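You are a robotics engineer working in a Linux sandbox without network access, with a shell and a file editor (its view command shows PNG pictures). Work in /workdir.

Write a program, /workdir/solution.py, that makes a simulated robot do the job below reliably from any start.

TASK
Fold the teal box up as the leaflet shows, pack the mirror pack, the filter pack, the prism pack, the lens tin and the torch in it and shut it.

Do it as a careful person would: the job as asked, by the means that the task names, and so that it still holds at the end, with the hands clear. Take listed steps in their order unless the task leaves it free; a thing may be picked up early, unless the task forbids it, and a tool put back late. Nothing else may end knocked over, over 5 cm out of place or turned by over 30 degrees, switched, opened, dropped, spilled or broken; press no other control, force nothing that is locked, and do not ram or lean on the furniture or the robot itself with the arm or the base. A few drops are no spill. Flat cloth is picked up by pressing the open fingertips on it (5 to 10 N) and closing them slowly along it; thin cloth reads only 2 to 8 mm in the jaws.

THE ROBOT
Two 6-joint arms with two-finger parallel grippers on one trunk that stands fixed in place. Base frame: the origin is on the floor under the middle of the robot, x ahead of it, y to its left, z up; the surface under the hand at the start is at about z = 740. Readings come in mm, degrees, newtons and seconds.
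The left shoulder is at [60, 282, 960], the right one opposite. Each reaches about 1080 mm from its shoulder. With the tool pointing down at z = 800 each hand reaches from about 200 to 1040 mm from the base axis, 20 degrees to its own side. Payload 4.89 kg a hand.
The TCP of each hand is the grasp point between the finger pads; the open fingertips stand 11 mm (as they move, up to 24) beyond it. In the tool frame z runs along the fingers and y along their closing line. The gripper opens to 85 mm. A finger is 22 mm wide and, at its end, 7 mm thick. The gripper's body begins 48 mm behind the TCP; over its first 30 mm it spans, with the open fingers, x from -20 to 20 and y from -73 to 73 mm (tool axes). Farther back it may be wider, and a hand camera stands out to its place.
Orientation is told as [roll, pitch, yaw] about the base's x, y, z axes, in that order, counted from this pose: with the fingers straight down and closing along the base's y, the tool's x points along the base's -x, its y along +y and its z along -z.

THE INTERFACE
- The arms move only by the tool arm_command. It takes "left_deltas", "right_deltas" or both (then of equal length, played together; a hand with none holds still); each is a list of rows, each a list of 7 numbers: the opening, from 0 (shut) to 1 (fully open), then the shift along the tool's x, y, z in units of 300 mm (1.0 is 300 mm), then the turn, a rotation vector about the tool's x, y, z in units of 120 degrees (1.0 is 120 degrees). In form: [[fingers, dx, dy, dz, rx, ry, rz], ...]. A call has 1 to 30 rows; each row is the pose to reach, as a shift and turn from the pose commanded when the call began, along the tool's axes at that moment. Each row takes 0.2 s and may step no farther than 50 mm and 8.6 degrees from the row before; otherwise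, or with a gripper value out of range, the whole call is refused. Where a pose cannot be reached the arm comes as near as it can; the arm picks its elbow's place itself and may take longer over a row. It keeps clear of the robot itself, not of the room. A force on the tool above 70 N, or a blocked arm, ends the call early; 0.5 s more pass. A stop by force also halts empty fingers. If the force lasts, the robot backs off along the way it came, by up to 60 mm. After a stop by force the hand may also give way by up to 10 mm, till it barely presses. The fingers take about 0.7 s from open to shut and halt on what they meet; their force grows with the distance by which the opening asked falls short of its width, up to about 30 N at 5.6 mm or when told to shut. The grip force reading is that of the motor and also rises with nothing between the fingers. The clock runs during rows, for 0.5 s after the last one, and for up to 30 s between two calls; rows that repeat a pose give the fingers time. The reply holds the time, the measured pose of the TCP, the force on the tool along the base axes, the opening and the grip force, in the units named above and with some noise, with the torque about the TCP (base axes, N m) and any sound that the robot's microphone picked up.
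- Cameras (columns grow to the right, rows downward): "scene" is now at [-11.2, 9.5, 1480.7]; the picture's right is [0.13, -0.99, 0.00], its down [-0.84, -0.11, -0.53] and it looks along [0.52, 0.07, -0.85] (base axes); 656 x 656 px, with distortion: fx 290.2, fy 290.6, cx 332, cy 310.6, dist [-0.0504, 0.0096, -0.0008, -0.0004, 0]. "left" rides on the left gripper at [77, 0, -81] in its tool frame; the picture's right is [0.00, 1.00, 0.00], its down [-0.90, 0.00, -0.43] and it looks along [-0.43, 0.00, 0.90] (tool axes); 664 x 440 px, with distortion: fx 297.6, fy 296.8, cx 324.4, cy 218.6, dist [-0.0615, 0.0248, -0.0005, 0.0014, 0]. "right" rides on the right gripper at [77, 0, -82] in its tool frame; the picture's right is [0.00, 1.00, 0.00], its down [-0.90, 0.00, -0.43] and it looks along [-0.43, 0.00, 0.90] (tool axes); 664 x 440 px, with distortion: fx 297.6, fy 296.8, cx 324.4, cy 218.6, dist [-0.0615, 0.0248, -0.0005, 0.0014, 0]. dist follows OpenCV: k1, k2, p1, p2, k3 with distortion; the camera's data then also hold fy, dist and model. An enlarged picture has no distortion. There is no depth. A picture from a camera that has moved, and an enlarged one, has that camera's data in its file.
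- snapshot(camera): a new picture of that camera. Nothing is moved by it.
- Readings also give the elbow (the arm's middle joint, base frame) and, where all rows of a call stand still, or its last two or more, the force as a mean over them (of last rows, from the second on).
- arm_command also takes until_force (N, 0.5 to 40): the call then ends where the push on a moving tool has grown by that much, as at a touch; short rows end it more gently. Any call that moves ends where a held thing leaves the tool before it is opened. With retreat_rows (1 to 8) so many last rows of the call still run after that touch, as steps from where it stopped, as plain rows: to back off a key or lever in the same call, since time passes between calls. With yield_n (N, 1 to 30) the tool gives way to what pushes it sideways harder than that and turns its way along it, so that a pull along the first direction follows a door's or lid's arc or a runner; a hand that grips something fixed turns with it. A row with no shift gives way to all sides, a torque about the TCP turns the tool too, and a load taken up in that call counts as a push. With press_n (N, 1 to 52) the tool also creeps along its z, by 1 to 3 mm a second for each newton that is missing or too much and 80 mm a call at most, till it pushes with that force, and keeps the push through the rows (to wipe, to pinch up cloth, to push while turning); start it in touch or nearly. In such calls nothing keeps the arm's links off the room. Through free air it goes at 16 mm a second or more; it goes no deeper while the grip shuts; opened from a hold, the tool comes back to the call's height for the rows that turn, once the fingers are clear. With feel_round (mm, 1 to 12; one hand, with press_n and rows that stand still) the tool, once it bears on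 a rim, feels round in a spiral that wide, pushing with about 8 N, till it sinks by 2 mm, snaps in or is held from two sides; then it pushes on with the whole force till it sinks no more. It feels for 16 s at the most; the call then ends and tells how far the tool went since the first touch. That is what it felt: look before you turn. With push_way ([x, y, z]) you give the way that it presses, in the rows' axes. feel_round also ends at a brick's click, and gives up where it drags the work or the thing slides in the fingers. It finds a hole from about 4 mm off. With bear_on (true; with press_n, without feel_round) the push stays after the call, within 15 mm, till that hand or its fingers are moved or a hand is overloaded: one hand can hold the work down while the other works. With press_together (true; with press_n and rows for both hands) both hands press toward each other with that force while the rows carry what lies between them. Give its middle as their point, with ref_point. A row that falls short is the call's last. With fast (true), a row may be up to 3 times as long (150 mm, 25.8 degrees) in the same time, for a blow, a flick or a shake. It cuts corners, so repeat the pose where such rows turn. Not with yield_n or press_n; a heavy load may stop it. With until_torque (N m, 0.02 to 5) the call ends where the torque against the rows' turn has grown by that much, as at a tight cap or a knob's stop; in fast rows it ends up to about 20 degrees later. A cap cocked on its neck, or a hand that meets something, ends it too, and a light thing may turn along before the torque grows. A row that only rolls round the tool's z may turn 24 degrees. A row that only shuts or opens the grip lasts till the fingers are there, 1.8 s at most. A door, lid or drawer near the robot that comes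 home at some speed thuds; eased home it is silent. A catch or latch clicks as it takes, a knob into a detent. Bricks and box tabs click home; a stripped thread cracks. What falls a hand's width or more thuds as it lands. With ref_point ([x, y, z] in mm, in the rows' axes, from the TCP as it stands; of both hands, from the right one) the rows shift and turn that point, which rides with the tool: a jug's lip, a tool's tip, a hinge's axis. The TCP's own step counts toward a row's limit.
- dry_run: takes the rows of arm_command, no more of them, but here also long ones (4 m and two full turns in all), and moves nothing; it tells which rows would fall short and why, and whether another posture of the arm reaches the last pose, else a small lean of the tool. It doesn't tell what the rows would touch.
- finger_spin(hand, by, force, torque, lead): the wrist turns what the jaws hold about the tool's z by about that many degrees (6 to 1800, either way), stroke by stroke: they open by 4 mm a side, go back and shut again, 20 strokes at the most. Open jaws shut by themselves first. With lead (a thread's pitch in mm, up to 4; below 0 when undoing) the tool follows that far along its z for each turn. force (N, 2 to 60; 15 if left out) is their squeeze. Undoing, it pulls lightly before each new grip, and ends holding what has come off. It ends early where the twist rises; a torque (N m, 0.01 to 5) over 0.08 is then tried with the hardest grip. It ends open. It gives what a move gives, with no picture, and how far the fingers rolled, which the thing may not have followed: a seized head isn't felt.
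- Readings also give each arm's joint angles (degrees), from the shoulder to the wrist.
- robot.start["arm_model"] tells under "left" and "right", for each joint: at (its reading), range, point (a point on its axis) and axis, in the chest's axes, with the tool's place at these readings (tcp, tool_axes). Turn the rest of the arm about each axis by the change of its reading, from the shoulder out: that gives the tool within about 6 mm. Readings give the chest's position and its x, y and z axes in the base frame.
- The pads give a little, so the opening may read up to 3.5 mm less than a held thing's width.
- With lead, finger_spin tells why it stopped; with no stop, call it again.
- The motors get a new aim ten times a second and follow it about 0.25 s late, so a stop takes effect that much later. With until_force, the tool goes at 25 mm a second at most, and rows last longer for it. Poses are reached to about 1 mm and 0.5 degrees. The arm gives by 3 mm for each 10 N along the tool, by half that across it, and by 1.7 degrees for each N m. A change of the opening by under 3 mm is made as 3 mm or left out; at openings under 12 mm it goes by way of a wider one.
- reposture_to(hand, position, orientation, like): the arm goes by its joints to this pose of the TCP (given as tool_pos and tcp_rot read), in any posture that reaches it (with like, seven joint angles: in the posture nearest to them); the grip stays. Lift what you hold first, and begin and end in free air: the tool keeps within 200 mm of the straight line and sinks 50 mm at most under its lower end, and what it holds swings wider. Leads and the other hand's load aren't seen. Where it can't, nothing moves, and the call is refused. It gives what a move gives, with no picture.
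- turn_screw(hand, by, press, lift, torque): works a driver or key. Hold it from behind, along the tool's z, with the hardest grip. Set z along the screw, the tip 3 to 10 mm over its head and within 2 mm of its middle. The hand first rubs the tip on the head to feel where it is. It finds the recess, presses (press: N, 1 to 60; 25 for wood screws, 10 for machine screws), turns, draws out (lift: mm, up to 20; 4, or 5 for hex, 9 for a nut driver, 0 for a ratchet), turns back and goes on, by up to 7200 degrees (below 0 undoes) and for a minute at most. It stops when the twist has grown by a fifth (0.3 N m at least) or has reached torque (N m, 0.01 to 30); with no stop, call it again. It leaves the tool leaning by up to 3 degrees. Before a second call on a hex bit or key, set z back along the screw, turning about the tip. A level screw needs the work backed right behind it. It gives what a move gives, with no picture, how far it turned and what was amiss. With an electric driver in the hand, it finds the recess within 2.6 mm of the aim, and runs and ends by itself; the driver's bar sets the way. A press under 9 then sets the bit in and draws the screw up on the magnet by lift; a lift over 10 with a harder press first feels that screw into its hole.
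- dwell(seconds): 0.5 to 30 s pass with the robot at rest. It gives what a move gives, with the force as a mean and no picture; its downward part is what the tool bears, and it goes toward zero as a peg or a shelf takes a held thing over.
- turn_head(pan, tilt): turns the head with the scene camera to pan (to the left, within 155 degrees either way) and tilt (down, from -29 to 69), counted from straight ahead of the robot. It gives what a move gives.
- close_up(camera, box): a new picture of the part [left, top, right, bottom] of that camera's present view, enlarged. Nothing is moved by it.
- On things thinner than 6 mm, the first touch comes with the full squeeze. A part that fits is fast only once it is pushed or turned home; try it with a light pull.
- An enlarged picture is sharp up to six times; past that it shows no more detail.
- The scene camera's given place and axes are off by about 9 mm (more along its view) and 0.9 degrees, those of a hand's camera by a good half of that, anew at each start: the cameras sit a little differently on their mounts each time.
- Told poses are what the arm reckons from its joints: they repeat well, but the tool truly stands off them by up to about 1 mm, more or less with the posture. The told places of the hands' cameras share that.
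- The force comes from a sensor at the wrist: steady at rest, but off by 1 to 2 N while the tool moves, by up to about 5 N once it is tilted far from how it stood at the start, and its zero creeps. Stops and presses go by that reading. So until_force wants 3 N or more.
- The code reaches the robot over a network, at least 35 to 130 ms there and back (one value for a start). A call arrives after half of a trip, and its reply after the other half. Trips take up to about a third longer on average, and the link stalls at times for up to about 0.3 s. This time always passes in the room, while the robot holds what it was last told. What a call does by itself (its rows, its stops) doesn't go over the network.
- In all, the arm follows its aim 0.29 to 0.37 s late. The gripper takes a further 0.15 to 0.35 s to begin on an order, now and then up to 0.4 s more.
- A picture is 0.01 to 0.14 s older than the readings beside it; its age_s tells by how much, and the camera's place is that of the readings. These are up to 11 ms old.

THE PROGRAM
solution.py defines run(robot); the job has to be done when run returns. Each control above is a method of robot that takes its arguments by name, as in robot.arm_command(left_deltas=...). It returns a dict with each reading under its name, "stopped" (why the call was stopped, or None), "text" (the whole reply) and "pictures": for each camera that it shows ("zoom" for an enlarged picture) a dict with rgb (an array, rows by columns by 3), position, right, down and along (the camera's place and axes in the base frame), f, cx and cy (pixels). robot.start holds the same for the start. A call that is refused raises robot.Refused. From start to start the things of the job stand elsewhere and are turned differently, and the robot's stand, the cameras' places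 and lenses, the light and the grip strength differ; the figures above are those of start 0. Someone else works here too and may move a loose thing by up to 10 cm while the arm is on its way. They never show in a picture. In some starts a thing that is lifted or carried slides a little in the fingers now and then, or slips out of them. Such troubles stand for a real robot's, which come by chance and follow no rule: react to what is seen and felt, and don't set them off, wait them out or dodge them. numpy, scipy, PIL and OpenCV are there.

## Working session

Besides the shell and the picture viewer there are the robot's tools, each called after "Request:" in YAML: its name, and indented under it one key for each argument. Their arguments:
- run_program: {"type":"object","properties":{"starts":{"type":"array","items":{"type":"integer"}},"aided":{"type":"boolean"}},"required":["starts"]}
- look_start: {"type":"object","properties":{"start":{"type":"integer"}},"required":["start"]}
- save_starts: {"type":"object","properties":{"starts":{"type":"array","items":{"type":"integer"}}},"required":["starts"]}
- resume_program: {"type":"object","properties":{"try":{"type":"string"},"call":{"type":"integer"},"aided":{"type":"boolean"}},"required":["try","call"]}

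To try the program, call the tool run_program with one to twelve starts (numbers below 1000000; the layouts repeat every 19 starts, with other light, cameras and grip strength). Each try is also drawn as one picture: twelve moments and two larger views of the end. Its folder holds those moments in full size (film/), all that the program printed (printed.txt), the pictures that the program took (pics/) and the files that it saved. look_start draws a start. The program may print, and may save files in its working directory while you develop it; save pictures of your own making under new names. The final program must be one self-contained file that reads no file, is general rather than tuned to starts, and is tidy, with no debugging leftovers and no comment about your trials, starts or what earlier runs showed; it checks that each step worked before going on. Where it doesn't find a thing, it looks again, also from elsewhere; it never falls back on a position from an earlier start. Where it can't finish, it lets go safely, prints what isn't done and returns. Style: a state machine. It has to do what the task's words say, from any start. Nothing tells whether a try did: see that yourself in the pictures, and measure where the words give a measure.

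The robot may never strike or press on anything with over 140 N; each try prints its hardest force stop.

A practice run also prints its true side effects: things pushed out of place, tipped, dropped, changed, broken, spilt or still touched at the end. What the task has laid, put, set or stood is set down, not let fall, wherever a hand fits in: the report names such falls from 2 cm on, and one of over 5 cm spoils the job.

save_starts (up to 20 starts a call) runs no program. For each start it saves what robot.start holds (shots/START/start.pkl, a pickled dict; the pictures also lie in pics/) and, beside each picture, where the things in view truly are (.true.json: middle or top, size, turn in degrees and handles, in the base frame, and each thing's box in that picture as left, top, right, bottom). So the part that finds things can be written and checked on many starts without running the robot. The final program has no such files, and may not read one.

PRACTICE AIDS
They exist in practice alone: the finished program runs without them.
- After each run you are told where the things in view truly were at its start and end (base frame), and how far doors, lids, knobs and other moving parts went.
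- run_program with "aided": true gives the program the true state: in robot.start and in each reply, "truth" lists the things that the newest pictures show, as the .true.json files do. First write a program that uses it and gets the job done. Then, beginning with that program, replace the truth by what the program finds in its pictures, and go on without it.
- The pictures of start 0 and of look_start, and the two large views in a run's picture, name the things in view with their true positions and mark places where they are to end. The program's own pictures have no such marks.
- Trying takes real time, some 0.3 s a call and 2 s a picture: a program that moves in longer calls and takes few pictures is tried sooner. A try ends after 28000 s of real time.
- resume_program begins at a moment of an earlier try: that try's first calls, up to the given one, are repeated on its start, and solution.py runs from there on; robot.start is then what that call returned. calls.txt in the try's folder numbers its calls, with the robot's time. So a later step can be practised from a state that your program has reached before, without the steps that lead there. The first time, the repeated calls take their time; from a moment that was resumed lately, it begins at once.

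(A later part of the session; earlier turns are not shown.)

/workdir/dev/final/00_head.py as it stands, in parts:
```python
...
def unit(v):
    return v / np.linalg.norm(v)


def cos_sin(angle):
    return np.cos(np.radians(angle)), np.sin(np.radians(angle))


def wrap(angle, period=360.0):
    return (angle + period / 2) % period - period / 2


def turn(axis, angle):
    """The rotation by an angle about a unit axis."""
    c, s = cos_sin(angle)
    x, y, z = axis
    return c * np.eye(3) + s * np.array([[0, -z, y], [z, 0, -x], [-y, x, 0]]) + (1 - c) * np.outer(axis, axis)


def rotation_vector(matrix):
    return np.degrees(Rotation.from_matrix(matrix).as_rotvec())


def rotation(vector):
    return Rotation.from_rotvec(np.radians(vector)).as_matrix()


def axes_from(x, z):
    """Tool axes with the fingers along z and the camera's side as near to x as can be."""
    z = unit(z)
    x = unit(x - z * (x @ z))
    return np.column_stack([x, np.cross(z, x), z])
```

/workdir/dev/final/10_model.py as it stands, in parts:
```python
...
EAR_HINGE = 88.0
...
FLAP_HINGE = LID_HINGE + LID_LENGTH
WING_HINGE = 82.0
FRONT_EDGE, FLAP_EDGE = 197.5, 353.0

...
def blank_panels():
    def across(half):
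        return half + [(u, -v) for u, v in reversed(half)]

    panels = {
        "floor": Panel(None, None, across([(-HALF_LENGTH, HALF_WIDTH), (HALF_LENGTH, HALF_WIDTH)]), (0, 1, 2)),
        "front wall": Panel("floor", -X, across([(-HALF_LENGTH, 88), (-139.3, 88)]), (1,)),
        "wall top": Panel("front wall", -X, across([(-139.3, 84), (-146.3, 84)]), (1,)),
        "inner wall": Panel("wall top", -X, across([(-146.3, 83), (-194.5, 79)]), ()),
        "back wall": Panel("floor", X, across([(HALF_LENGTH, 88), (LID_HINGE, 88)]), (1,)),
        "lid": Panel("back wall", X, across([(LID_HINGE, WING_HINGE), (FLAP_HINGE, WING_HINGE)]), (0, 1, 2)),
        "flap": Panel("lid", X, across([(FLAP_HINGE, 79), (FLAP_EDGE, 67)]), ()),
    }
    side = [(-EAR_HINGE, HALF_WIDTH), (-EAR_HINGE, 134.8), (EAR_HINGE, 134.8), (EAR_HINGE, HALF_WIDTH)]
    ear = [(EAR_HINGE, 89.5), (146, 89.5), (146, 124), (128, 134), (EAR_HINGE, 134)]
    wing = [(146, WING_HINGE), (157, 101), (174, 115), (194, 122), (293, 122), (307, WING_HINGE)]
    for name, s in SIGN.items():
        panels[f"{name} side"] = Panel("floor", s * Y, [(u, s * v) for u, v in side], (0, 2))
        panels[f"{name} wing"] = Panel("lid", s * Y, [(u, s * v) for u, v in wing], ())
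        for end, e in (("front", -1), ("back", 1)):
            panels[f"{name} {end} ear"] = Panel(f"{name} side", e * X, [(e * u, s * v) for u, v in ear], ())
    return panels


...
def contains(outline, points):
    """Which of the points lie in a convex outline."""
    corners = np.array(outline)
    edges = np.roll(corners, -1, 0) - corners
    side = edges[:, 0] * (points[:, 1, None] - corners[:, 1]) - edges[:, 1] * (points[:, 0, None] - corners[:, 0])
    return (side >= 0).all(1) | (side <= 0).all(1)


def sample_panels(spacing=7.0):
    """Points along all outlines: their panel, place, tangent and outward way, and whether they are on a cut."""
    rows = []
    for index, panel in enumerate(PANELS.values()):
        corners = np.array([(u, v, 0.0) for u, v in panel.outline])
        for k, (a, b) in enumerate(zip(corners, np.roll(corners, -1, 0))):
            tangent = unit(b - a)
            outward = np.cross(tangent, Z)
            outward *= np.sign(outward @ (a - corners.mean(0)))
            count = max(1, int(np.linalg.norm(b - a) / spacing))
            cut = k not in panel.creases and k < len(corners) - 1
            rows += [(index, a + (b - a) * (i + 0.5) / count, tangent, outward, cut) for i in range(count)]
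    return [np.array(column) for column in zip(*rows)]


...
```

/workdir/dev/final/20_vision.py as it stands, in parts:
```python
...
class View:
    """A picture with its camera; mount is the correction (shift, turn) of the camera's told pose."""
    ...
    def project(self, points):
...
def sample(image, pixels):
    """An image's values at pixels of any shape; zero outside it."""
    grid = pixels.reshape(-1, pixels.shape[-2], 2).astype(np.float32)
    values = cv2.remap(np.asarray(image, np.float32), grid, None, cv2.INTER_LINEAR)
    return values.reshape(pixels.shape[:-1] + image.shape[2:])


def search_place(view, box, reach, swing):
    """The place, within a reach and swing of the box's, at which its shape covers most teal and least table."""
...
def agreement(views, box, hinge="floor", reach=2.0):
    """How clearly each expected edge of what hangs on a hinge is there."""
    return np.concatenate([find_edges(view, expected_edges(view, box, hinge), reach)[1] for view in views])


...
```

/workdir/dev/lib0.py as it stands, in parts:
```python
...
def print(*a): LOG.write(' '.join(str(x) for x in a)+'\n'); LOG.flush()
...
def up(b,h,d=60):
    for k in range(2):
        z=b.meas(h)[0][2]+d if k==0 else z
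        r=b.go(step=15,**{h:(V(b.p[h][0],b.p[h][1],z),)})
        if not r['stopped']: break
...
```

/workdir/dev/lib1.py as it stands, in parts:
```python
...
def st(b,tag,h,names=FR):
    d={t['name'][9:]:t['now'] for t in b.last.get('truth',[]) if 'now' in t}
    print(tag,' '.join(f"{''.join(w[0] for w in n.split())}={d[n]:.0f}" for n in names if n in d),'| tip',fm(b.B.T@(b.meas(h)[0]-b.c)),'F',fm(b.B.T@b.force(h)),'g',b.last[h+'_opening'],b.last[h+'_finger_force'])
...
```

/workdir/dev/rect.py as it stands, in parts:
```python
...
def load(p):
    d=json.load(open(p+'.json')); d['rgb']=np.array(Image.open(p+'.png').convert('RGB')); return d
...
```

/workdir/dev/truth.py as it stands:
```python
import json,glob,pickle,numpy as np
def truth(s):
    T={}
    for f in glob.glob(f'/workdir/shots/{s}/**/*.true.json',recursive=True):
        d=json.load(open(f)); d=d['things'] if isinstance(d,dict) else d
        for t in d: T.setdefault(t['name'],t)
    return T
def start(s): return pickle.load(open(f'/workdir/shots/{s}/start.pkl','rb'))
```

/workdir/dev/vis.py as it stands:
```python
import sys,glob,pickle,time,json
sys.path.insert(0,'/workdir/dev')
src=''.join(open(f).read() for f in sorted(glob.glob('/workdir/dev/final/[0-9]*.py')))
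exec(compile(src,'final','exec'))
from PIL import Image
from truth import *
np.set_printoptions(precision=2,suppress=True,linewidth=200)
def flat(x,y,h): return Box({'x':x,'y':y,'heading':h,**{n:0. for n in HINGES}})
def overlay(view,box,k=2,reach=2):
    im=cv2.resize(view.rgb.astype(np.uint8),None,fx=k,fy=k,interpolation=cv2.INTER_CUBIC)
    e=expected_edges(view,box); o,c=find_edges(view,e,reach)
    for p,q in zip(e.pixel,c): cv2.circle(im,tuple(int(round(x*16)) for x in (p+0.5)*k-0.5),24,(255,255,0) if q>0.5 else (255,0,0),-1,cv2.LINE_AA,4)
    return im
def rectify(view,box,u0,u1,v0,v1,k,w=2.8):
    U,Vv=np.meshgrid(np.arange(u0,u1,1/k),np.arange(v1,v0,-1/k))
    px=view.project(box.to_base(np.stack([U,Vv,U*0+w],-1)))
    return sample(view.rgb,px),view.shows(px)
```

View /tmp/m.png

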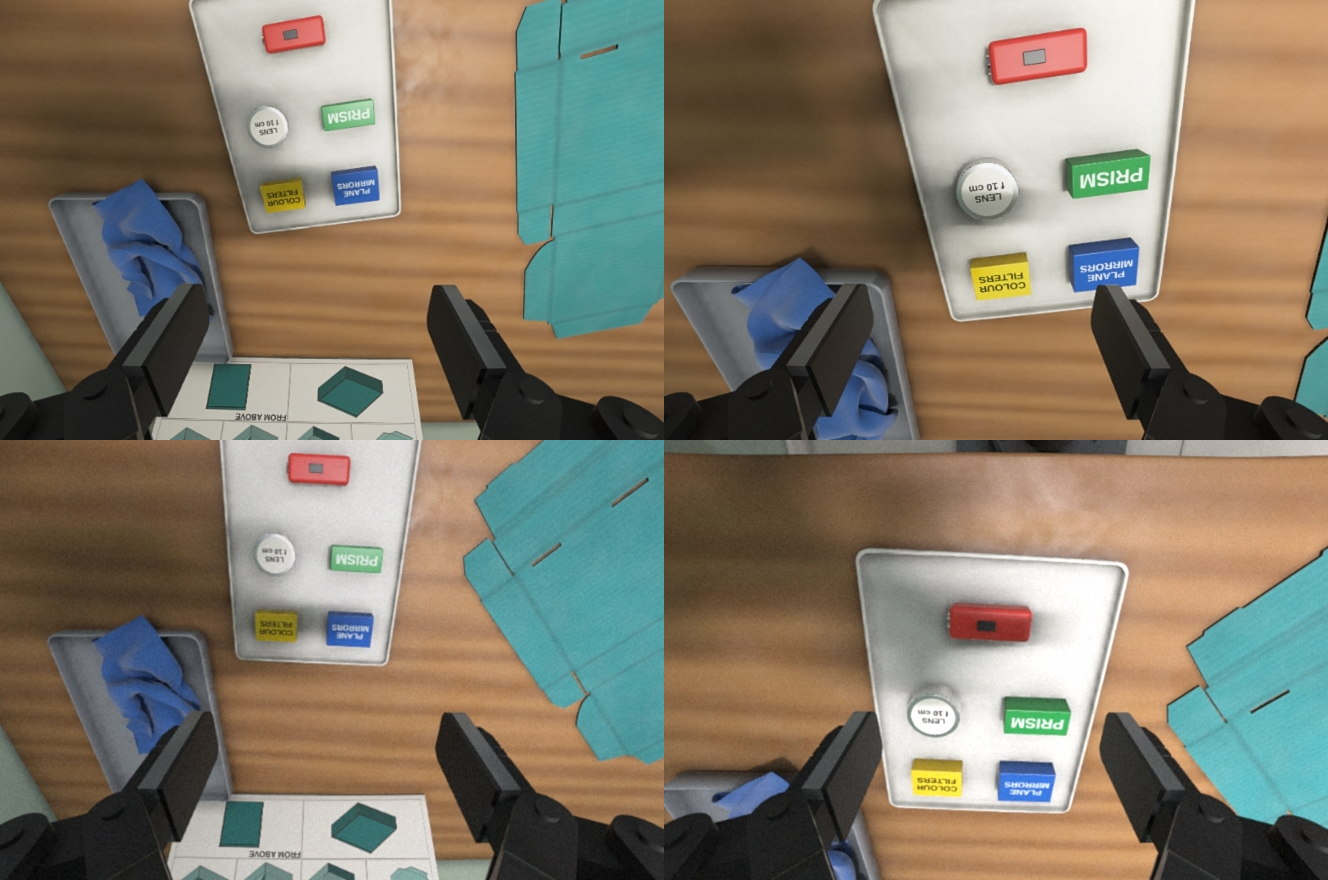

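```bash
cd /workdir; python3 - <<'E'
import re
f='dev/final/10_model.py'; s=open(f).read()
s=s.replace('''FRONT_EDGE, FLAP_EDGE = 197.5, 353.0''','''FRONT_EDGE, FLAP_EDGE = 195.3, 353.5''')
s=s.replace('''across([(-146.3, 83), (-194.5, 79)]), ()),''','''across(
            [(-146.3, 84), (-192.5, 80.5), (-192.5, 67), (-FRONT_EDGE, 64), (-FRONT_EDGE, 32), (-192.5, 29)]), ()),''')
s=s.replace('''across([(FLAP_HINGE, 79), (FLAP_EDGE, 67)])''','''across([(FLAP_HINGE, 78), (FLAP_EDGE, 65)])''')
s=s.replace('''    ear = [(EAR_HINGE, 89.5), (146, 89.5), (146, 124), (128, 134), (EAR_HINGE, 134)]
    wing = [(146, WING_HINGE), (157, 101), (174, 115), (194, 122), (293, 122), (307, WING_HINGE)]
''','''    wing = [(146.5, WING_HINGE), (153, 97), (170, 110.5), (193, 121.8), (292, 121.8), (307, WING_HINGE)]
''')
s=s.replace('''        for end, e in (("front", -1), ("back", 1)):
''','''        for end, e, tip in (("front", -1, 147.5), ("back", 1, 144.5)):
            ear = [(EAR_HINGE, 90.5), (tip, 90.5), (tip, 122), (tip - 19, 133), (EAR_HINGE, 133)]
''')
s=s.replace('''    """Which of the points lie in a convex outline."""
    corners = np.array(outline)
    edges = np.roll(corners, -1, 0) - corners
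    side = edges[:, 0] * (points[:, 1, None] - corners[:, 1]) - edges[:, 1] * (points[:, 0, None] - corners[:, 0])
    return (side >= 0).all(1) | (side <= 0).all(1)
''','''    """Which of the points lie in an outline."""
    (u0, v0), (u1, v1) = np.array(outline).T, np.roll(outline, -1, 0).T
    u, v = points[:, :1], points[:, 1:2]
    crossed = ((v0 > v) != (v1 > v)) & (u < u0 + (u1 - u0) * (v - v0) / (v1 - v0 + 1e-9))
    return crossed.sum(1) % 2 == 1
''')
s=s.replace('''            outward *= np.sign(outward @ (a - corners.mean(0)))
''','''            outward *= -1 if contains(panel.outline, ((a + b) / 2 + outward)[None])[0] else 1
''')
open(f,'w').write(s)
E
cat > dev/final/30_goods.py <<'E'
# ---------------------------------------------------------------------------- seeing the goods

GOODS_LEVEL = TABLE + 4

# A good's size, its colour (hue, spread of hue, least saturation; none for the tin) and its spot in the box.
Good = namedtuple("Good", "length width height colour spot")
GOODS = {
    "mirror pack": Good(55, 40, 18, (218, 17, 0.30), (52, 35)),
    "filter pack": Good(50, 36, 17, (53, 10, 0.35), (-43, 37)),
    "prism pack": Good(56, 26, 22, (135, 22, 0.20), (4, -4)),
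    "lens tin": Good(46, 46, 19, None, (55, -33)),
    "torch": Good(62, 26, 18, (358, 14, 0.30), (-39, -40)),
}
Sighting = namedtuple("Sighting", "middle heading")
WAYS = np.column_stack(cos_sin(np.arange(0, 360, 10)))


def find_good(view, good, near, reach, level=GOODS_LEVEL):
    """Where a good that stands on a level is, within reach of a point; None where the view doesn't show it."""
    steps = np.arange(-reach - good.length, reach + good.length + 1.0)
    grid = np.stack(np.broadcast_arrays(near[0] + steps, near[1] + steps[:, None], level + good.height), -1)
    picture = cv2.cvtColor(sample(view.rgb, view.project(grid)) / 255, cv2.COLOR_RGB2HSV)
    eye = view.position - grid[0, 0]
    found = find_pack(picture, good, eye) if good.colour else find_tin(picture, good)
    return found and Sighting(grid[0, 0] + vec(found[0], found[1], -good.height), found[2])


def find_pack(picture, good, eye):
    """The coloured patch of a top view, if any, whose hull is that of the pack seen from the eye."""
    hue, spread, least = good.colour
    mask = (np.abs(wrap(picture[..., 0] - hue)) < spread) & (picture[..., 1] > least) & (picture[..., 2] > 0.12)
    mask = cv2.morphologyEx(mask.astype(np.uint8), cv2.MORPH_CLOSE, np.ones((3, 3)))
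    mask = cv2.morphologyEx(mask, cv2.MORPH_OPEN, np.ones((3, 3)))
    corners = np.array(list(itertools.product((-0.5, 0.5), repeat=2))) * (good.length, good.width)

    def misfit(place, extent):
        top = place[:2] + corners @ turn(Z, place[2])[:2, :2].T
        foot = top + (eye[:2] - top) * good.height / (eye[2] + good.height)
        error = (np.vstack([top, foot]) @ WAYS.T).max(0) - extent
        return error - 0.5 * error.mean()

    fits = []
    for contour in cv2.findContours(mask, cv2.RETR_EXTERNAL, cv2.CHAIN_APPROX_SIMPLE)[0]:
        hull = cv2.convexHull(contour)
        if 0.6 < cv2.contourArea(hull) / (good.length * good.width) < 2.5:
            extent = (hull[:, 0] @ WAYS.T).max(0)
            fits += [least_squares(misfit, [*hull[:, 0].mean(0), heading], args=(extent,))
                     for heading in (0, 45, 90, 135)]
    best = min(fits, key=lambda result: result.cost, default=None)
    return tuple(best.x) if best and np.sqrt(np.mean(best.fun ** 2)) < 2.5 else None


def find_tin(picture, good):
    """The place in a top view, if any, where a rim runs all round a colourless, lettered lid."""
    light = cv2.GaussianBlur(np.log(picture[..., 2] + 0.05), (0, 0), 0.8)
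    slope = np.stack(np.gradient(light)[::-1], -1)
    rim = np.zeros_like(light)
    for x, y in WAYS:
        across = np.abs(slope @ np.float32([x, y])) - 1.5 * np.abs(slope @ np.float32([-y, x]))
        across = np.clip(across / 0.03, -0.3, 1)
        for radius in good.width / 2 - vec(0.5, 1.5, 2.5, 3.5):
            shift = np.float32([[1, 0, -radius * x], [0, 1, -radius * y]])
            rim += cv2.warpAffine(across, shift, light.shape) / (4 * len(WAYS))
    plain = cv2.blur(((picture[..., 1] < 0.25) & (picture[..., 2] > 0.3)).astype(np.float32), (29, 29))
    letters = cv2.blur(cv2.morphologyEx(light, cv2.MORPH_BLACKHAT, np.ones((7, 7))), (19, 19))
    score = cv2.GaussianBlur(rim, (0, 0), 0.7) * (plain > 0.7) * (letters > 0.04)
    row, column = np.unravel_index(score.argmax(), score.shape)
    return (column, row, None) if score.max() > 0.25 else None


E
cat > /tmp/t3.py <<'E'
exec(open('/workdir/dev/vis.py').read())
for s in (1,7):
    D=pickle.load(open(f'runs/040_start{s}/views.pkl','rb')); TT=truth(s); T=TT['teal box']
    V=[View(d[0],d[2]) for d in D[:5]]
    b,sc=search_place(V[0],flat(*T['centre'][:2],T['yaw']+90),40,12)
    m={'left':np.zeros(6),'right':np.zeros(6)}
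    b=fit(V,b,mounts=m,reaches=(16,10,6,4,2,2)); print('fit',b['x'],b['y'],b['heading'],T['centre'],m,[round(float(agreement([v],b).mean()),2) for v in V])
    for d in D[5:]:
        v=View('right',d[2],m['right'])
        for n,g in GOODS.items():
            t0=time.time(); r=find_good(v,g,vec(430,-110),300); t=[t for t in d[3] if t['name']==n]
            print(s,d[1],n,r and (r.middle[:2]-TT[n]['centre'][:2],r.heading and round(wrap(r.heading-TT[n]['yaw'],180),1)),round(time.time()-t0,2))
E
python3 /tmp/t3.py
```

```text
fit 391.58424247673355 234.00919216265305 16.153321916923705 [392.0, 234.0, 741.0] {'left': array([ 2.66,  4.03,  2.27, -0.58,  0.12, -0.05]), 'right': array([ 4.08,  0.77,  3.93,  0.29, -0.22, -0.49])} [0.98, 1.0, 0.96, 0.98, 0.93]
1 tray mirror pack (array([ 2.2 , -0.35]), np.float64(-0.2)) 0.1
1 tray filter pack (array([ 2.54, -0.85]), np.float64(-0.0)) 0.05
1 tray prism pack (array([ 2.54, -1.16]), np.float64(-1.9)) 0.05
1 tray lens tin (array([1., 1.]), None) 0.45
1 tray torch (array([ 2.39, -1.4 ]), np.float64(0.6)) 0.05
1 lens tin mirror pack (array([2.22, 0.77]), np.float64(0.1)) 0.05
1 lens tin filter pack (array([2.66, 0.  ]), np.float64(0.3)) 0.05
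1 lens tin prism pack (array([2.28, 1.61]), np.float64(1.4)) 0.05
1 lens tin lens tin (array([1., 1.]), None) 0.27
1 lens tin torch (array([ 2.61, -1.29]), np.float64(0.3)) 0.06
1 torch mirror pack (array([2.66, 0.81]), np.float64(-0.3)) 0.06
1 torch filter pack (array([3.12, 0.41]), np.float64(0.1)) 0.04
1 torch prism pack (array([2.47, 1.03]), np.float64(0.5)) 0.04
1 torch lens tin (array([4., 1.]), None) 0.29
1 torch torch (array([ 2.54, -0.57]), np.float64(-0.0)) 0.06
fit 419.88783495026337 222.08008852491736 42.87032298973204 [420.0, 222.0, 741.0] {'left': array([ 0.24,  2.84, -3.  ,  0.44,  0.37,  0.15]), 'right': array([-2.12,  4.94,  2.57,  0.36,  0.47, -0.26])} [0.98, 1.0, 0.97, 0.98, 0.94]
7 tray mirror pack (array([1.72, 0.69]), np.float64(0.5)) 0.04
7 tray filter pack (array([1.53, 0.04]), np.float64(0.4)) 0.04
7 tray prism pack (array([ 1.39, -0.1 ]), np.float64(1.0)) 0.05
7 tray lens tin (array([0., 2.]), None) 0.37
7 tray torch (array([ 1.32, -0.08]), np.float64(0.4)) 0.05
7 lens tin mirror pack None 0.04
7 lens tin filter pack (array([2.36, 0.43]), np.float64(0.7)) 0.04
7 lens tin prism pack (array([2.41, 1.16]), np.float64(1.8)) 0.04
7 lens tin lens tin (array([0., 0.]), None) 0.24
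7 lens tin torch (array([1.51, 0.21]), np.float64(0.1)) 0.04
7 torch mirror pack (array([2.72, 0.94]), np.float64(0.4)) 0.06
7 torch filter pack (array([2.07, 0.5 ]), np.float64(0.4)) 0.03
7 torch prism pack (array([2.28, 0.8 ]), np.float64(1.1)) 0.03
7 torch lens tin (array([4., 0.]), None) 0.28
7 torch torch (array([1.56, 0.07]), np.float64(0.4)) 0.04
```

```bash
cd /workdir; cat > /tmp/t3.py <<'E'
exec(open('/workdir/dev/vis.py').read())
rows=[]
for s in (1,7):
    D=pickle.load(open(f'runs/040_start{s}/views.pkl','rb')); TT=truth(s); T=TT['teal box']
    V=[View(d[0],d[2]) for d in D[:5]]
    b,sc=search_place(V[0],flat(*T['centre'][:2],T['yaw']+90),40,12)
    m={'left':np.zeros(6),'right':np.zeros(6)}
    b=fit(V,b,mounts=m,reaches=(16,10,6,4,2,2))
    for d in D[6:]:
        v=View('right',d[2],m['right']); row=[]
        for n,g in GOODS.items():
            c=TT[n]['centre']; st=np.arange(-42,42,1/3.)
            grid=np.stack(np.broadcast_arrays(c[0]+st,c[1]+st[:,None],744.+g.height),-1)
            im=sample(v.rgb,v.project(grid)).astype(np.uint8)
            if g.colour: P=np.array([(-1,-1),(-1,1),(1,1),(1,-1)])*(g.length/2,g.width/2)@turn(Z,TT[n]['yaw'])[:2,:2].T
            else: P=WAYS*23
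            for p in P: cv2.circle(im,tuple(np.int32((p+42)*3*16)),20,(255,0,255),-1,cv2.LINE_AA,4)
            row.append(im)
        rows.append(np.hstack(row))
Image.fromarray(np.vstack(rows)).save('/tmp/m.png')
E
python3 /tmp/t3.py
```

```text
(no output)
```

View /tmp/m.png

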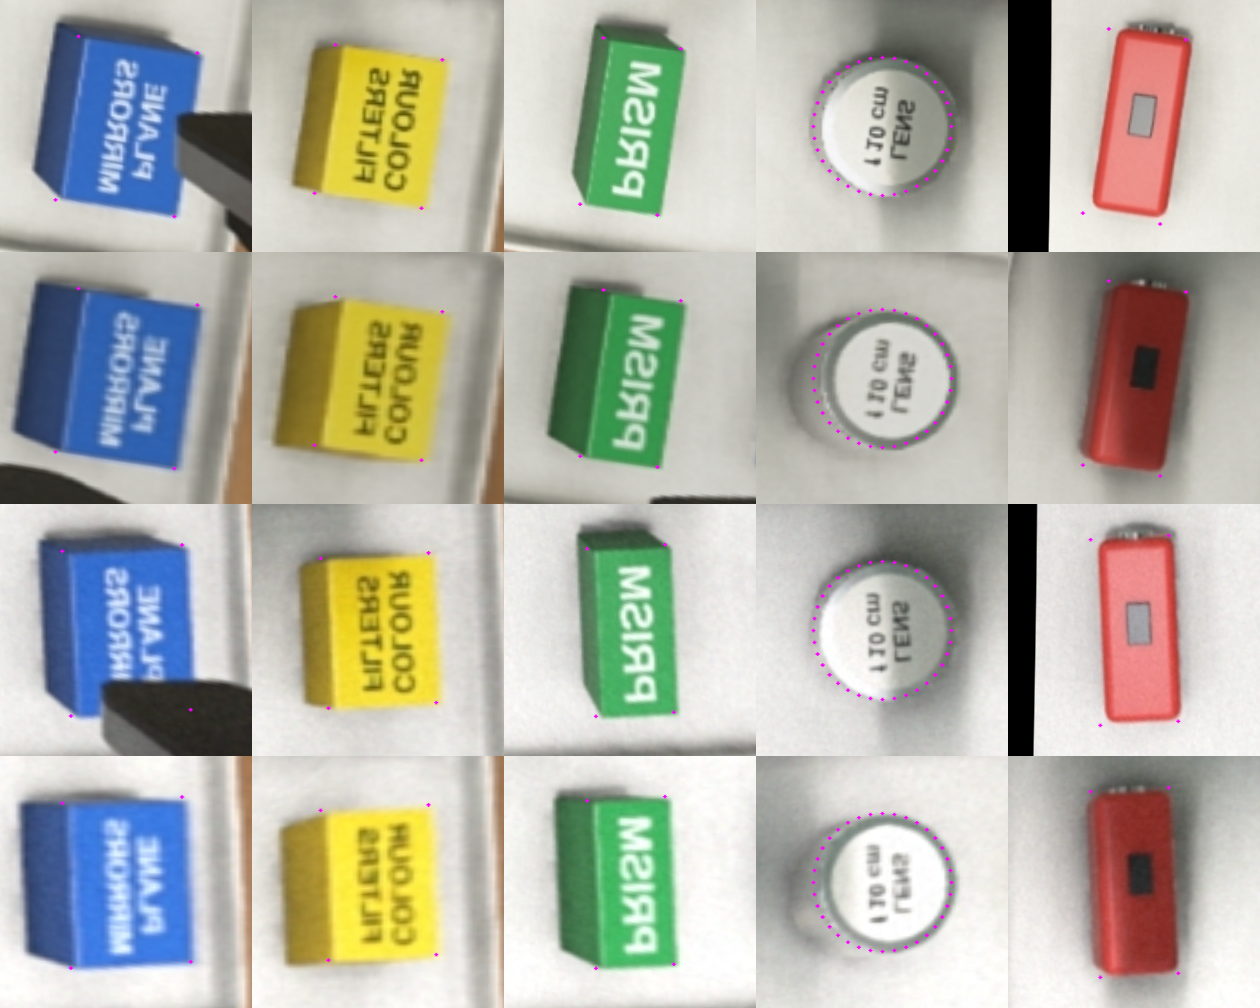

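```bash
cd /workdir; cat > dev/final/40_arms.py <<'E'
# ---------------------------------------------------------------------------- moving the hands

TIP = 24.0
OPEN = 85.0
HALF_FINGER = 11.0
FINGER_SPAN = 92.0
GIVE = 0.4
DOWN = np.diag([-1.0, 1.0, -1.0])

Pose = namedtuple("Pose", "tip axes opening")


class Trouble(Exception):
    """A step did not go as it should."""


def setback(opening):
    """How far the fingertips draw back from their shut place as they open."""
    return 57 * (0.995 - np.sqrt(1 - (opening / 114 - 0.101) ** 2))


def fingers_at(point, axes, opening):
    """The pose whose opened fingertips lie to both sides of a point."""
    return Pose(point + axes[:, 2] * setback(opening), axes, opening)


def upright(yaw, lean=0.0, toward=0.0):
    """Tool axes with the fingers down and the hand leaning toward a heading."""
    return turn(turn(Z, toward) @ Y, lean) @ turn(Z, yaw) @ DOWN


def shifted(pose, shift):
    return pose._replace(tip=pose.tip + shift)


def backed(pose, distance):
    return shifted(pose, -distance * pose.axes[:, 2])


def at_height(pose, z):
    return pose._replace(tip=vec(pose.tip[0], pose.tip[1], z))


def between(a, b, part):
    return Pose(a.tip + part * (b.tip - a.tip), a.axes @ rotation(part * rotation_vector(a.axes.T @ b.axes)), b.opening)


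def from_shoulder(hand, point):
    return point[:2] - (60.0, 420.0 * SIGN[hand])


def bearing(hand, point):
    """The tool's yaw over a point when the wrist is in the middle of its range."""
    x, y = from_shoulder(hand, point)
    return np.degrees(np.arctan2(y, x) + SIGN[hand] * np.arcsin(min(1, 133 / np.hypot(x, y))))


def wrist_yaw(hand, pose):
    """The tool's yaw, counted on from the middle of the wrist's range."""
    q = pose.axes @ DOWN
    middle = bearing(hand, pose.tip)
    return middle + wrap(np.degrees(np.arctan2(q[1, 0] - q[0, 1], q[0, 0] + q[1, 1])) - middle)


def route(hand, start, goal, height):
    """The way to a pose at a height, with the wrist turning inside its range."""
    ends = [at_height(pose, max(height, pose.tip[2])) for pose in (start, goal)]
    yaws = [wrist_yaw(hand, pose) for pose in ends]
    middle = between(*(pose._replace(axes=turn(Z, -yaw) @ pose.axes) for pose, yaw in zip(ends, yaws)), 0.5)
    return [ends[0], middle._replace(axes=turn(Z, np.mean(yaws)) @ middle.axes), ends[1], goal]


class Arms:
    """Moves the hands through poses of the base frame and keeps what is commanded and what was read."""

    def __init__(self, robot):
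        self.robot, self.reading = robot, robot.start
        self.pose = {hand: self.measured(hand) for hand in HANDS}
        self.clicks = 0

    def measured(self, hand):
        axes = Rotation.from_euler("xyz", self.reading[f"{hand}_tcp_rot"], degrees=True).as_matrix() @ DOWN
        return Pose(self.reading[f"{hand}_tool_pos"] + TIP * axes[:, 2], axes, min(OPEN, self.opening(hand)))

    def opening(self, hand):
        return self.reading[f"{hand}_opening"]

    def force(self, hand):
        return vec(*self.reading[f"{hand}_wrist_force"])

    def note(self, reply):
        self.reading = reply
        self.clicks += sum(line.count("click") for line in reply["text"].splitlines() if "heard" in line)
        return reply

    def resync(self, hand):
        self.pose[hand] = self.measured(hand)._replace(opening=self.pose[hand].opening)

    def deltas(self, rows):
        def row(start, pose):
            shift = start.axes.T @ (backed(pose, TIP).tip - backed(start, TIP).tip) / 300
            return [float(n) for n in (pose.opening / OPEN, *shift, *rotation_vector(start.axes.T @ pose.axes) / 120)]

        return {f"{hand}_deltas": [row(self.pose[hand], pose) for pose in poses] for hand, poses in rows.items()}

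    def rows(self, ways, step, swing):
        """The ways, cut into rows of at most a step and a swing, the hands in time with each other."""
        rows = {hand: [self.pose[hand]] for hand in ways}
        for goals in zip(*ways.values()):
            legs = [(poses[-1], goal) for poses, goal in zip(rows.values(), goals)]
            size = max(max(np.linalg.norm(b.tip - a.tip) / step,
                           np.linalg.norm(rotation_vector(a.axes.T @ b.axes)) / swing) for a, b in legs)
            count = max(1, int(np.ceil(size - 0.01)))
            for poses, (a, b) in zip(rows.values(), legs):
                poses += [between(a, b, (k + 1) / count) for k in range(count)]
        return {hand: poses[1:] for hand, poses in rows.items()}

    def move(self, ways, step=40.0, swing=8.0, rest=0, loaded=True):
        """Take each hand along its way; loaded hands are known to give way to what they push."""
        rows = self.rows({hand: way + way[-1:] * rest for hand, way in ways.items()}, step, swing)
        while any(rows.values()):
            part = {hand: poses[:20] for hand, poses in rows.items()}
            reply = self.note(self.robot.arm_command(**self.deltas(part)))
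            stop = reply["stopped"] or ""
            if stop or "out of reach" in reply["text"]:
                for hand in HANDS if stop else ways:
                    self.resync(hand)
                if "left the tool" not in stop:
                    raise Trouble(stop or "a pose is out of reach")
                done = int(stop.split("row ")[1].split()[0])
                rows = self.rows({hand: poses[done:] for hand, poses in rows.items()}, step, swing)
                continue
            self.pose.update({hand: poses[-1] for hand, poses in part.items()})
            rows = {hand: poses[20:] for hand, poses in rows.items()}

    def touch(self, hand, goal, force=3.0):
        """Go straight toward a pose till something is felt; tells whether it was."""
        start = self.pose[hand]
        rows = self.rows({hand: [goal]}, max(4.0, np.linalg.norm(goal.tip - start.tip) / 29), 8.0)
        stop = self.note(self.robot.arm_command(**self.deltas(rows), until_force=force))["stopped"]
        way = goal.tip - start.tip
        self.pose[hand] = between(start, goal, (self.measured(hand).tip - start.tip) @ way / (way @ way) if stop else 1)
        if stop and "as was asked" not in stop:
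            self.resync(hand)
            raise Trouble(stop)
        return bool(stop)

    def bear_down(self, hand, force):
        """Press straight down with a force, and keep pressing till the hand is moved."""
        down = [float(n) for n in -self.pose[hand].axes[2]]
        rows = self.deltas({hand: [self.pose[hand]] * 3})
        self.note(self.robot.arm_command(**rows, press_n=force, bear_on=True, push_way=down))

    def grip(self, hand, opening):
        self.move({hand: [self.pose[hand]._replace(opening=opening)]}, rest=1)
        return self.opening(hand)

    def rise(self, hand, height):
        """Lift a hand straight up out of touch, and take up its pose afresh if it has strayed from the commanded."""
        if self.pose[hand].tip[2] < height - 1:
            clear = at_height(self.pose[hand], min(height, self.pose[hand].tip[2] + 25))
            self.move({hand: [between(self.pose[hand], clear, 0.5), clear, at_height(clear, height)]}, rest=1)
        if np.linalg.norm(self.measured(hand).tip - self.pose[hand].tip) > 2.5:
            self.resync(hand)

    def travel(self, hand, goal, height):
        self.rise(hand, height)
        self.move({hand: route(hand, self.pose[hand], goal, height)[1:]}, step=45, rest=1)

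    def can_reach(self, ways):
        return "short" not in self.robot.dry_run(**self.deltas(ways))["text"]

    def wait(self, seconds):
        self.note(self.robot.dwell(seconds=seconds))


E
cat > dev/final/50_poses.py <<'E'
# ---------------------------------------------------------------------------- poses in the box frame

def holding_pose(u, v, toward, lean):
    """The shut fingertips on the box's floor, the hand leaning out of the other's way."""
    return Pose(vec(u, v, CARD + HALF_FINGER * cos_sin(lean)[1]), upright(toward + 180, lean, toward), 0.0)


class Crease(namedtuple("Crease", "point out length camera_side")):
    """A crease of the flat blank, on whose panel the open hand works with the narrow faces of both fingers."""

    def pose(self, first, second=None):
        """The fingertips at these (distance, height) from the crease."""
        first, second = (self.out * distance + Z * height for distance, height in (first, second or first))
        y = -self.camera_side * unit(FINGER_SPAN * np.cross(Z, self.out) + first - second)
        x = unit(np.cross(Z, y))
        middle = self.point + (first + second) / 2 + self.out * HALF_FINGER
        return fingers_at(middle, np.column_stack([x, y, np.cross(x, y)]), OPEN)

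    def under(self, angle, radius, drop):
        """The fingertips under the panel's edge as it swings up."""
        c, s = cos_sin(angle)
        return self.pose((radius * c + s * CARD / 2, radius * s - drop))

    def over(self, angle, radius, height=0.0):
        """The fingertips on the outside of a panel that is bent past the upright about a crease at a height."""
        c, s = cos_sin(angle)
        return self.pose((radius * c + s * CARD / 2, height + radius * s + (1 - c) * CARD / 2))


def side_crease(side, u=0.0):
    return Crease(vec(u, SIGN[side] * HALF_WIDTH, 0), SIGN[side] * Y, 48.3, 1)


FRONT_CREASE = Crease(-HALF_LENGTH * X, -X, FRONT_EDGE - HALF_LENGTH, 1)
LID_CREASE = Crease(LID_HINGE * X, X, FLAP_EDGE - LID_HINGE, -1)


def ear_pose(side, end, angle, last):
    """The shut fingers behind an ear of a raised side, turned as they are to be at the last angle."""
    def way(angle):
        c, s = cos_sin(angle)
        return vec(end * c, -SIGN[side] * s, 0)

    push, normal = way(last + 90), way(angle + 90)
    axes = axes_from(-push, 0.09 * push - Z)
    thickness = HALF_FINGER * abs(axes[:, 0] @ normal) + 13 * abs(axes[:, 1] @ normal) + CARD / 2
    return Pose(vec(end * EAR_HINGE, SIGN[side] * 87.5, 15) + 42 * way(angle) - thickness * normal, axes, 0.0)


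def astride_pose(u, w, opening):
    """The fingers astride the front wall, the inner one's pad at u."""
    return fingers_at(vec(u - opening / 2, -10, w), upright(90), opening)


def lid_frame(wall, lid):
    """The middle of the lid's crease, the way along the lid and the way off its inner face."""
    c, s = cos_sin(wall)
    crease = vec(HALF_LENGTH + WALL * c, 0, CARD / 2 + WALL * s)
    c, s = cos_sin(wall + lid)
    return crease, vec(c, 0, s), vec(-s, 0, c)


def wing_pinch(side, wall, lid, angle, opening, slant):
    """A wing at an angle between the pads, the hand slanting toward the lid's free end."""
    crease, along, inward = lid_frame(wall, lid)
    out = vec(*cos_sin(angle)) @ (SIGN[side] * Y, inward)
    c, s = cos_sin(slant)
    tip = crease + 120 * along + SIGN[side] * WING_HINGE * Y + (14 + HALF_FINGER * s) * out
    return Pose(tip, axes_from(out, -c * out - s * along), opening)


def flap_pinch(wall, lid, angle, opening):
    """The flap at an angle between the pads, the hand slanting to the left."""
    crease, along, inward = lid_frame(wall, lid)
    out = vec(*cos_sin(angle)) @ (along, inward)
    c, s = cos_sin(35)
    return Pose(crease + LID_LENGTH * along + 20 * Y + (14 + HALF_FINGER * s) * out,
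                axes_from(Y, -c * out - s * Y), opening)


def corner_pose(crease, out, inward, up, angle, depth, slant):
    """One fingertip on the lid's outside and one on that of a tab, which hangs on a crease at an angle."""
    c, s = cos_sin(angle)
    reach = depth * c + s * CARD / 2
    c, s = cos_sin(35)
    opening = (depth + CARD / 2) / s
    across, down = out * c + inward * s, inward * c - out * s
    middle = crease + out * (reach - opening * c) - inward * CARD / 2 + across * opening / 2
    c, s = cos_sin(slant)
    return fingers_at(middle - 9 * abs(s) * down, axes_from(up * c + down * s, down * c - up * s), opening)


def wing_corner(side, wall, lid, angle, slant=0.0, place=120.0):
    crease, along, inward = lid_frame(wall, lid)
    out = SIGN[side] * Y
    return corner_pose(crease + place * along + WING_HINGE * out, out, inward, along, angle, 25, slant)


def flap_corner(wall, lid, angle):
    crease, along, inward = lid_frame(wall, lid)
    return corner_pose(crease + LID_LENGTH * along - 30 * Y, along, inward, -Y, angle, 26, 35)


def back_stop_pose(u, w):
    """The open fingers behind the back wall."""
    return fingers_at(vec(u + 10, -10, w), upright(0, 25, 0), OPEN)


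E
```

```text
(no output)
```

```bash
cd /workdir; grep -h -o -E "(SHORT|STOP).{0,260}" runs/*/log.txt | sed 's/[0-9.]\+/N/g' | cut -c1-230 | sort | uniq -c | sort -rn | head -20; grep -l dry_run runs/*/solution.py | head; cat /tmp/t1.py | head -20; cat runs/040_start1/printed.txt; head -5 runs/040_start1/calls.txt | cut -c1-200
```

```text
     31 SHORT left N 
     18 SHORT right N 
      8 SHORT right N stops so far: N, the hardest at N N
      7 SHORT left N left hand out of reach, approached as far as the arm can: row N (row N: joint N at its end (N is at the shoulder); short by N mm and N degrees)
      6 STOP stopped in row N (right hand): the force on the tool changed by as much as was asked; the commanded pose now l
      6 STOP stopped in row N (left hand): the force on the tool passed its limit at N N (the readings are from after the 
      4 STOP stopped in row N (right hand): the held thing left the tool; the commanded pose is now the measured one
      3 SHORT right N right hand out of reach, approached as far as the arm can: row N (row N: joint N at its end (N is at the shoulder); short by N mm and N degrees) / stops so far: N, the hardest at N N
      3 SHORT left N stops so far: N, the hardest at N N
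      2 STOP stopped in row N (left hand): the held thing left the tool; the commanded pose is now the measured one
      2 SHORT right N right hand out of reach, approached as far as the arm can: row N (row N: joint N at its end (N is at the shoulder); short by N mm and N degrees)
      2 SHORT right N left hand out of reach, approached as far as the arm can: row N (row N: joint N at its end (N is at the shoulder); short by N mm and N degrees)
      1 STOP stopped in row N (right hand): the force on the tool passed its limit at N N (the readings are from after the
      1 STOP stopped in row N (left hand): the force on the tool changed by as much as was asked; the commanded pose now li
      1 STOP stopped in row N (left hand): the force on the tool changed by as much as was asked; the commanded pose now l
      1 SHORT right N right hand out of reach, approached as far as the arm can: row N (row N: the arm would meet the other arm; short by N mm and N degrees) [N, N, N, N, N, N, -N]
      1 SHORT right N right hand out of reach, approached as far as the arm can: row N (row N: joint N at its end (N is at the shoulder); short by N mm and N degrees) [N, N, N, N, N, N, -N]
      1 SHORT right N  [N, N, N, N, N, N, -N]
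      1 SHORT left N left hand out of reach, approached as far as the arm can: row N (row N: the arm would meet the robot's body; short by N mm and N degrees) [-N, -N, N, N, N, N, -N]
      1 SHORT left N left hand out of reach, approached as far as the arm can: row N (row N: the arm would meet the robot's body; short by N mm and N degrees) / stops so far: N, the hardest at N N
exec(open('/workdir/dev/vis.py').read())
for s in (1,7):
    D=pickle.load(open(f'runs/040_start{s}/views.pkl','rb')); T=truth(s)['teal box']
    t0=time.time(); sv=View('scene',start(s)['pictures']['scene'])
    b,sc=search_place(sv,flat(520,150,0),400,180); print('scene',b['x'],b['y'],b['heading'],sc,time.time()-t0,T['centre'],T['yaw']+90)
    V=[View(d[0],d[2]) for d in D[:5]]
    b,sc=search_place(V[0],b,40,12); print('hand',b['x'],b['y'],b['heading'],sc,time.time()-t0)
    m={'left':np.zeros(6),'right':np.zeros(6)}
    b=fit(V,b,mounts=m,reaches=(16,10,6,4,2,2)); print('fit',b['x'],b['y'],b['heading'],m,time.time()-t0,[round(agreement([v],b).mean(),2) for v in V])
    for v in V:
        c=fit([v],b); print('   single',np.array([c[k]-b[k] for k in PLACE]))
    if s==1:
        ims=[rectify(v,b,-210,365,-145,145,3.4) for v in V]
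        A=np.ma.median(np.ma.array([i for i,m in ims],mask=[np.repeat(~m[...,None],3,2) for i,m in ims]),0).filled(0).astype(np.uint8).copy()
        for p in PANELS.values(): cv2.polylines(A,[np.int32([((u+210)*3.4*16,(145-v)*3.4*16) for u,v in p.outline])],True,(255,0,0),1,cv2.LINE_AA,4)
        Image.fromarray(A).save('/tmp/m.png')
1 3.1 s arm_command
2 3.1 s snapshot
3 6.6 s arm_command
4 6.7 s snapshot
5 10.2 s arm_command
```

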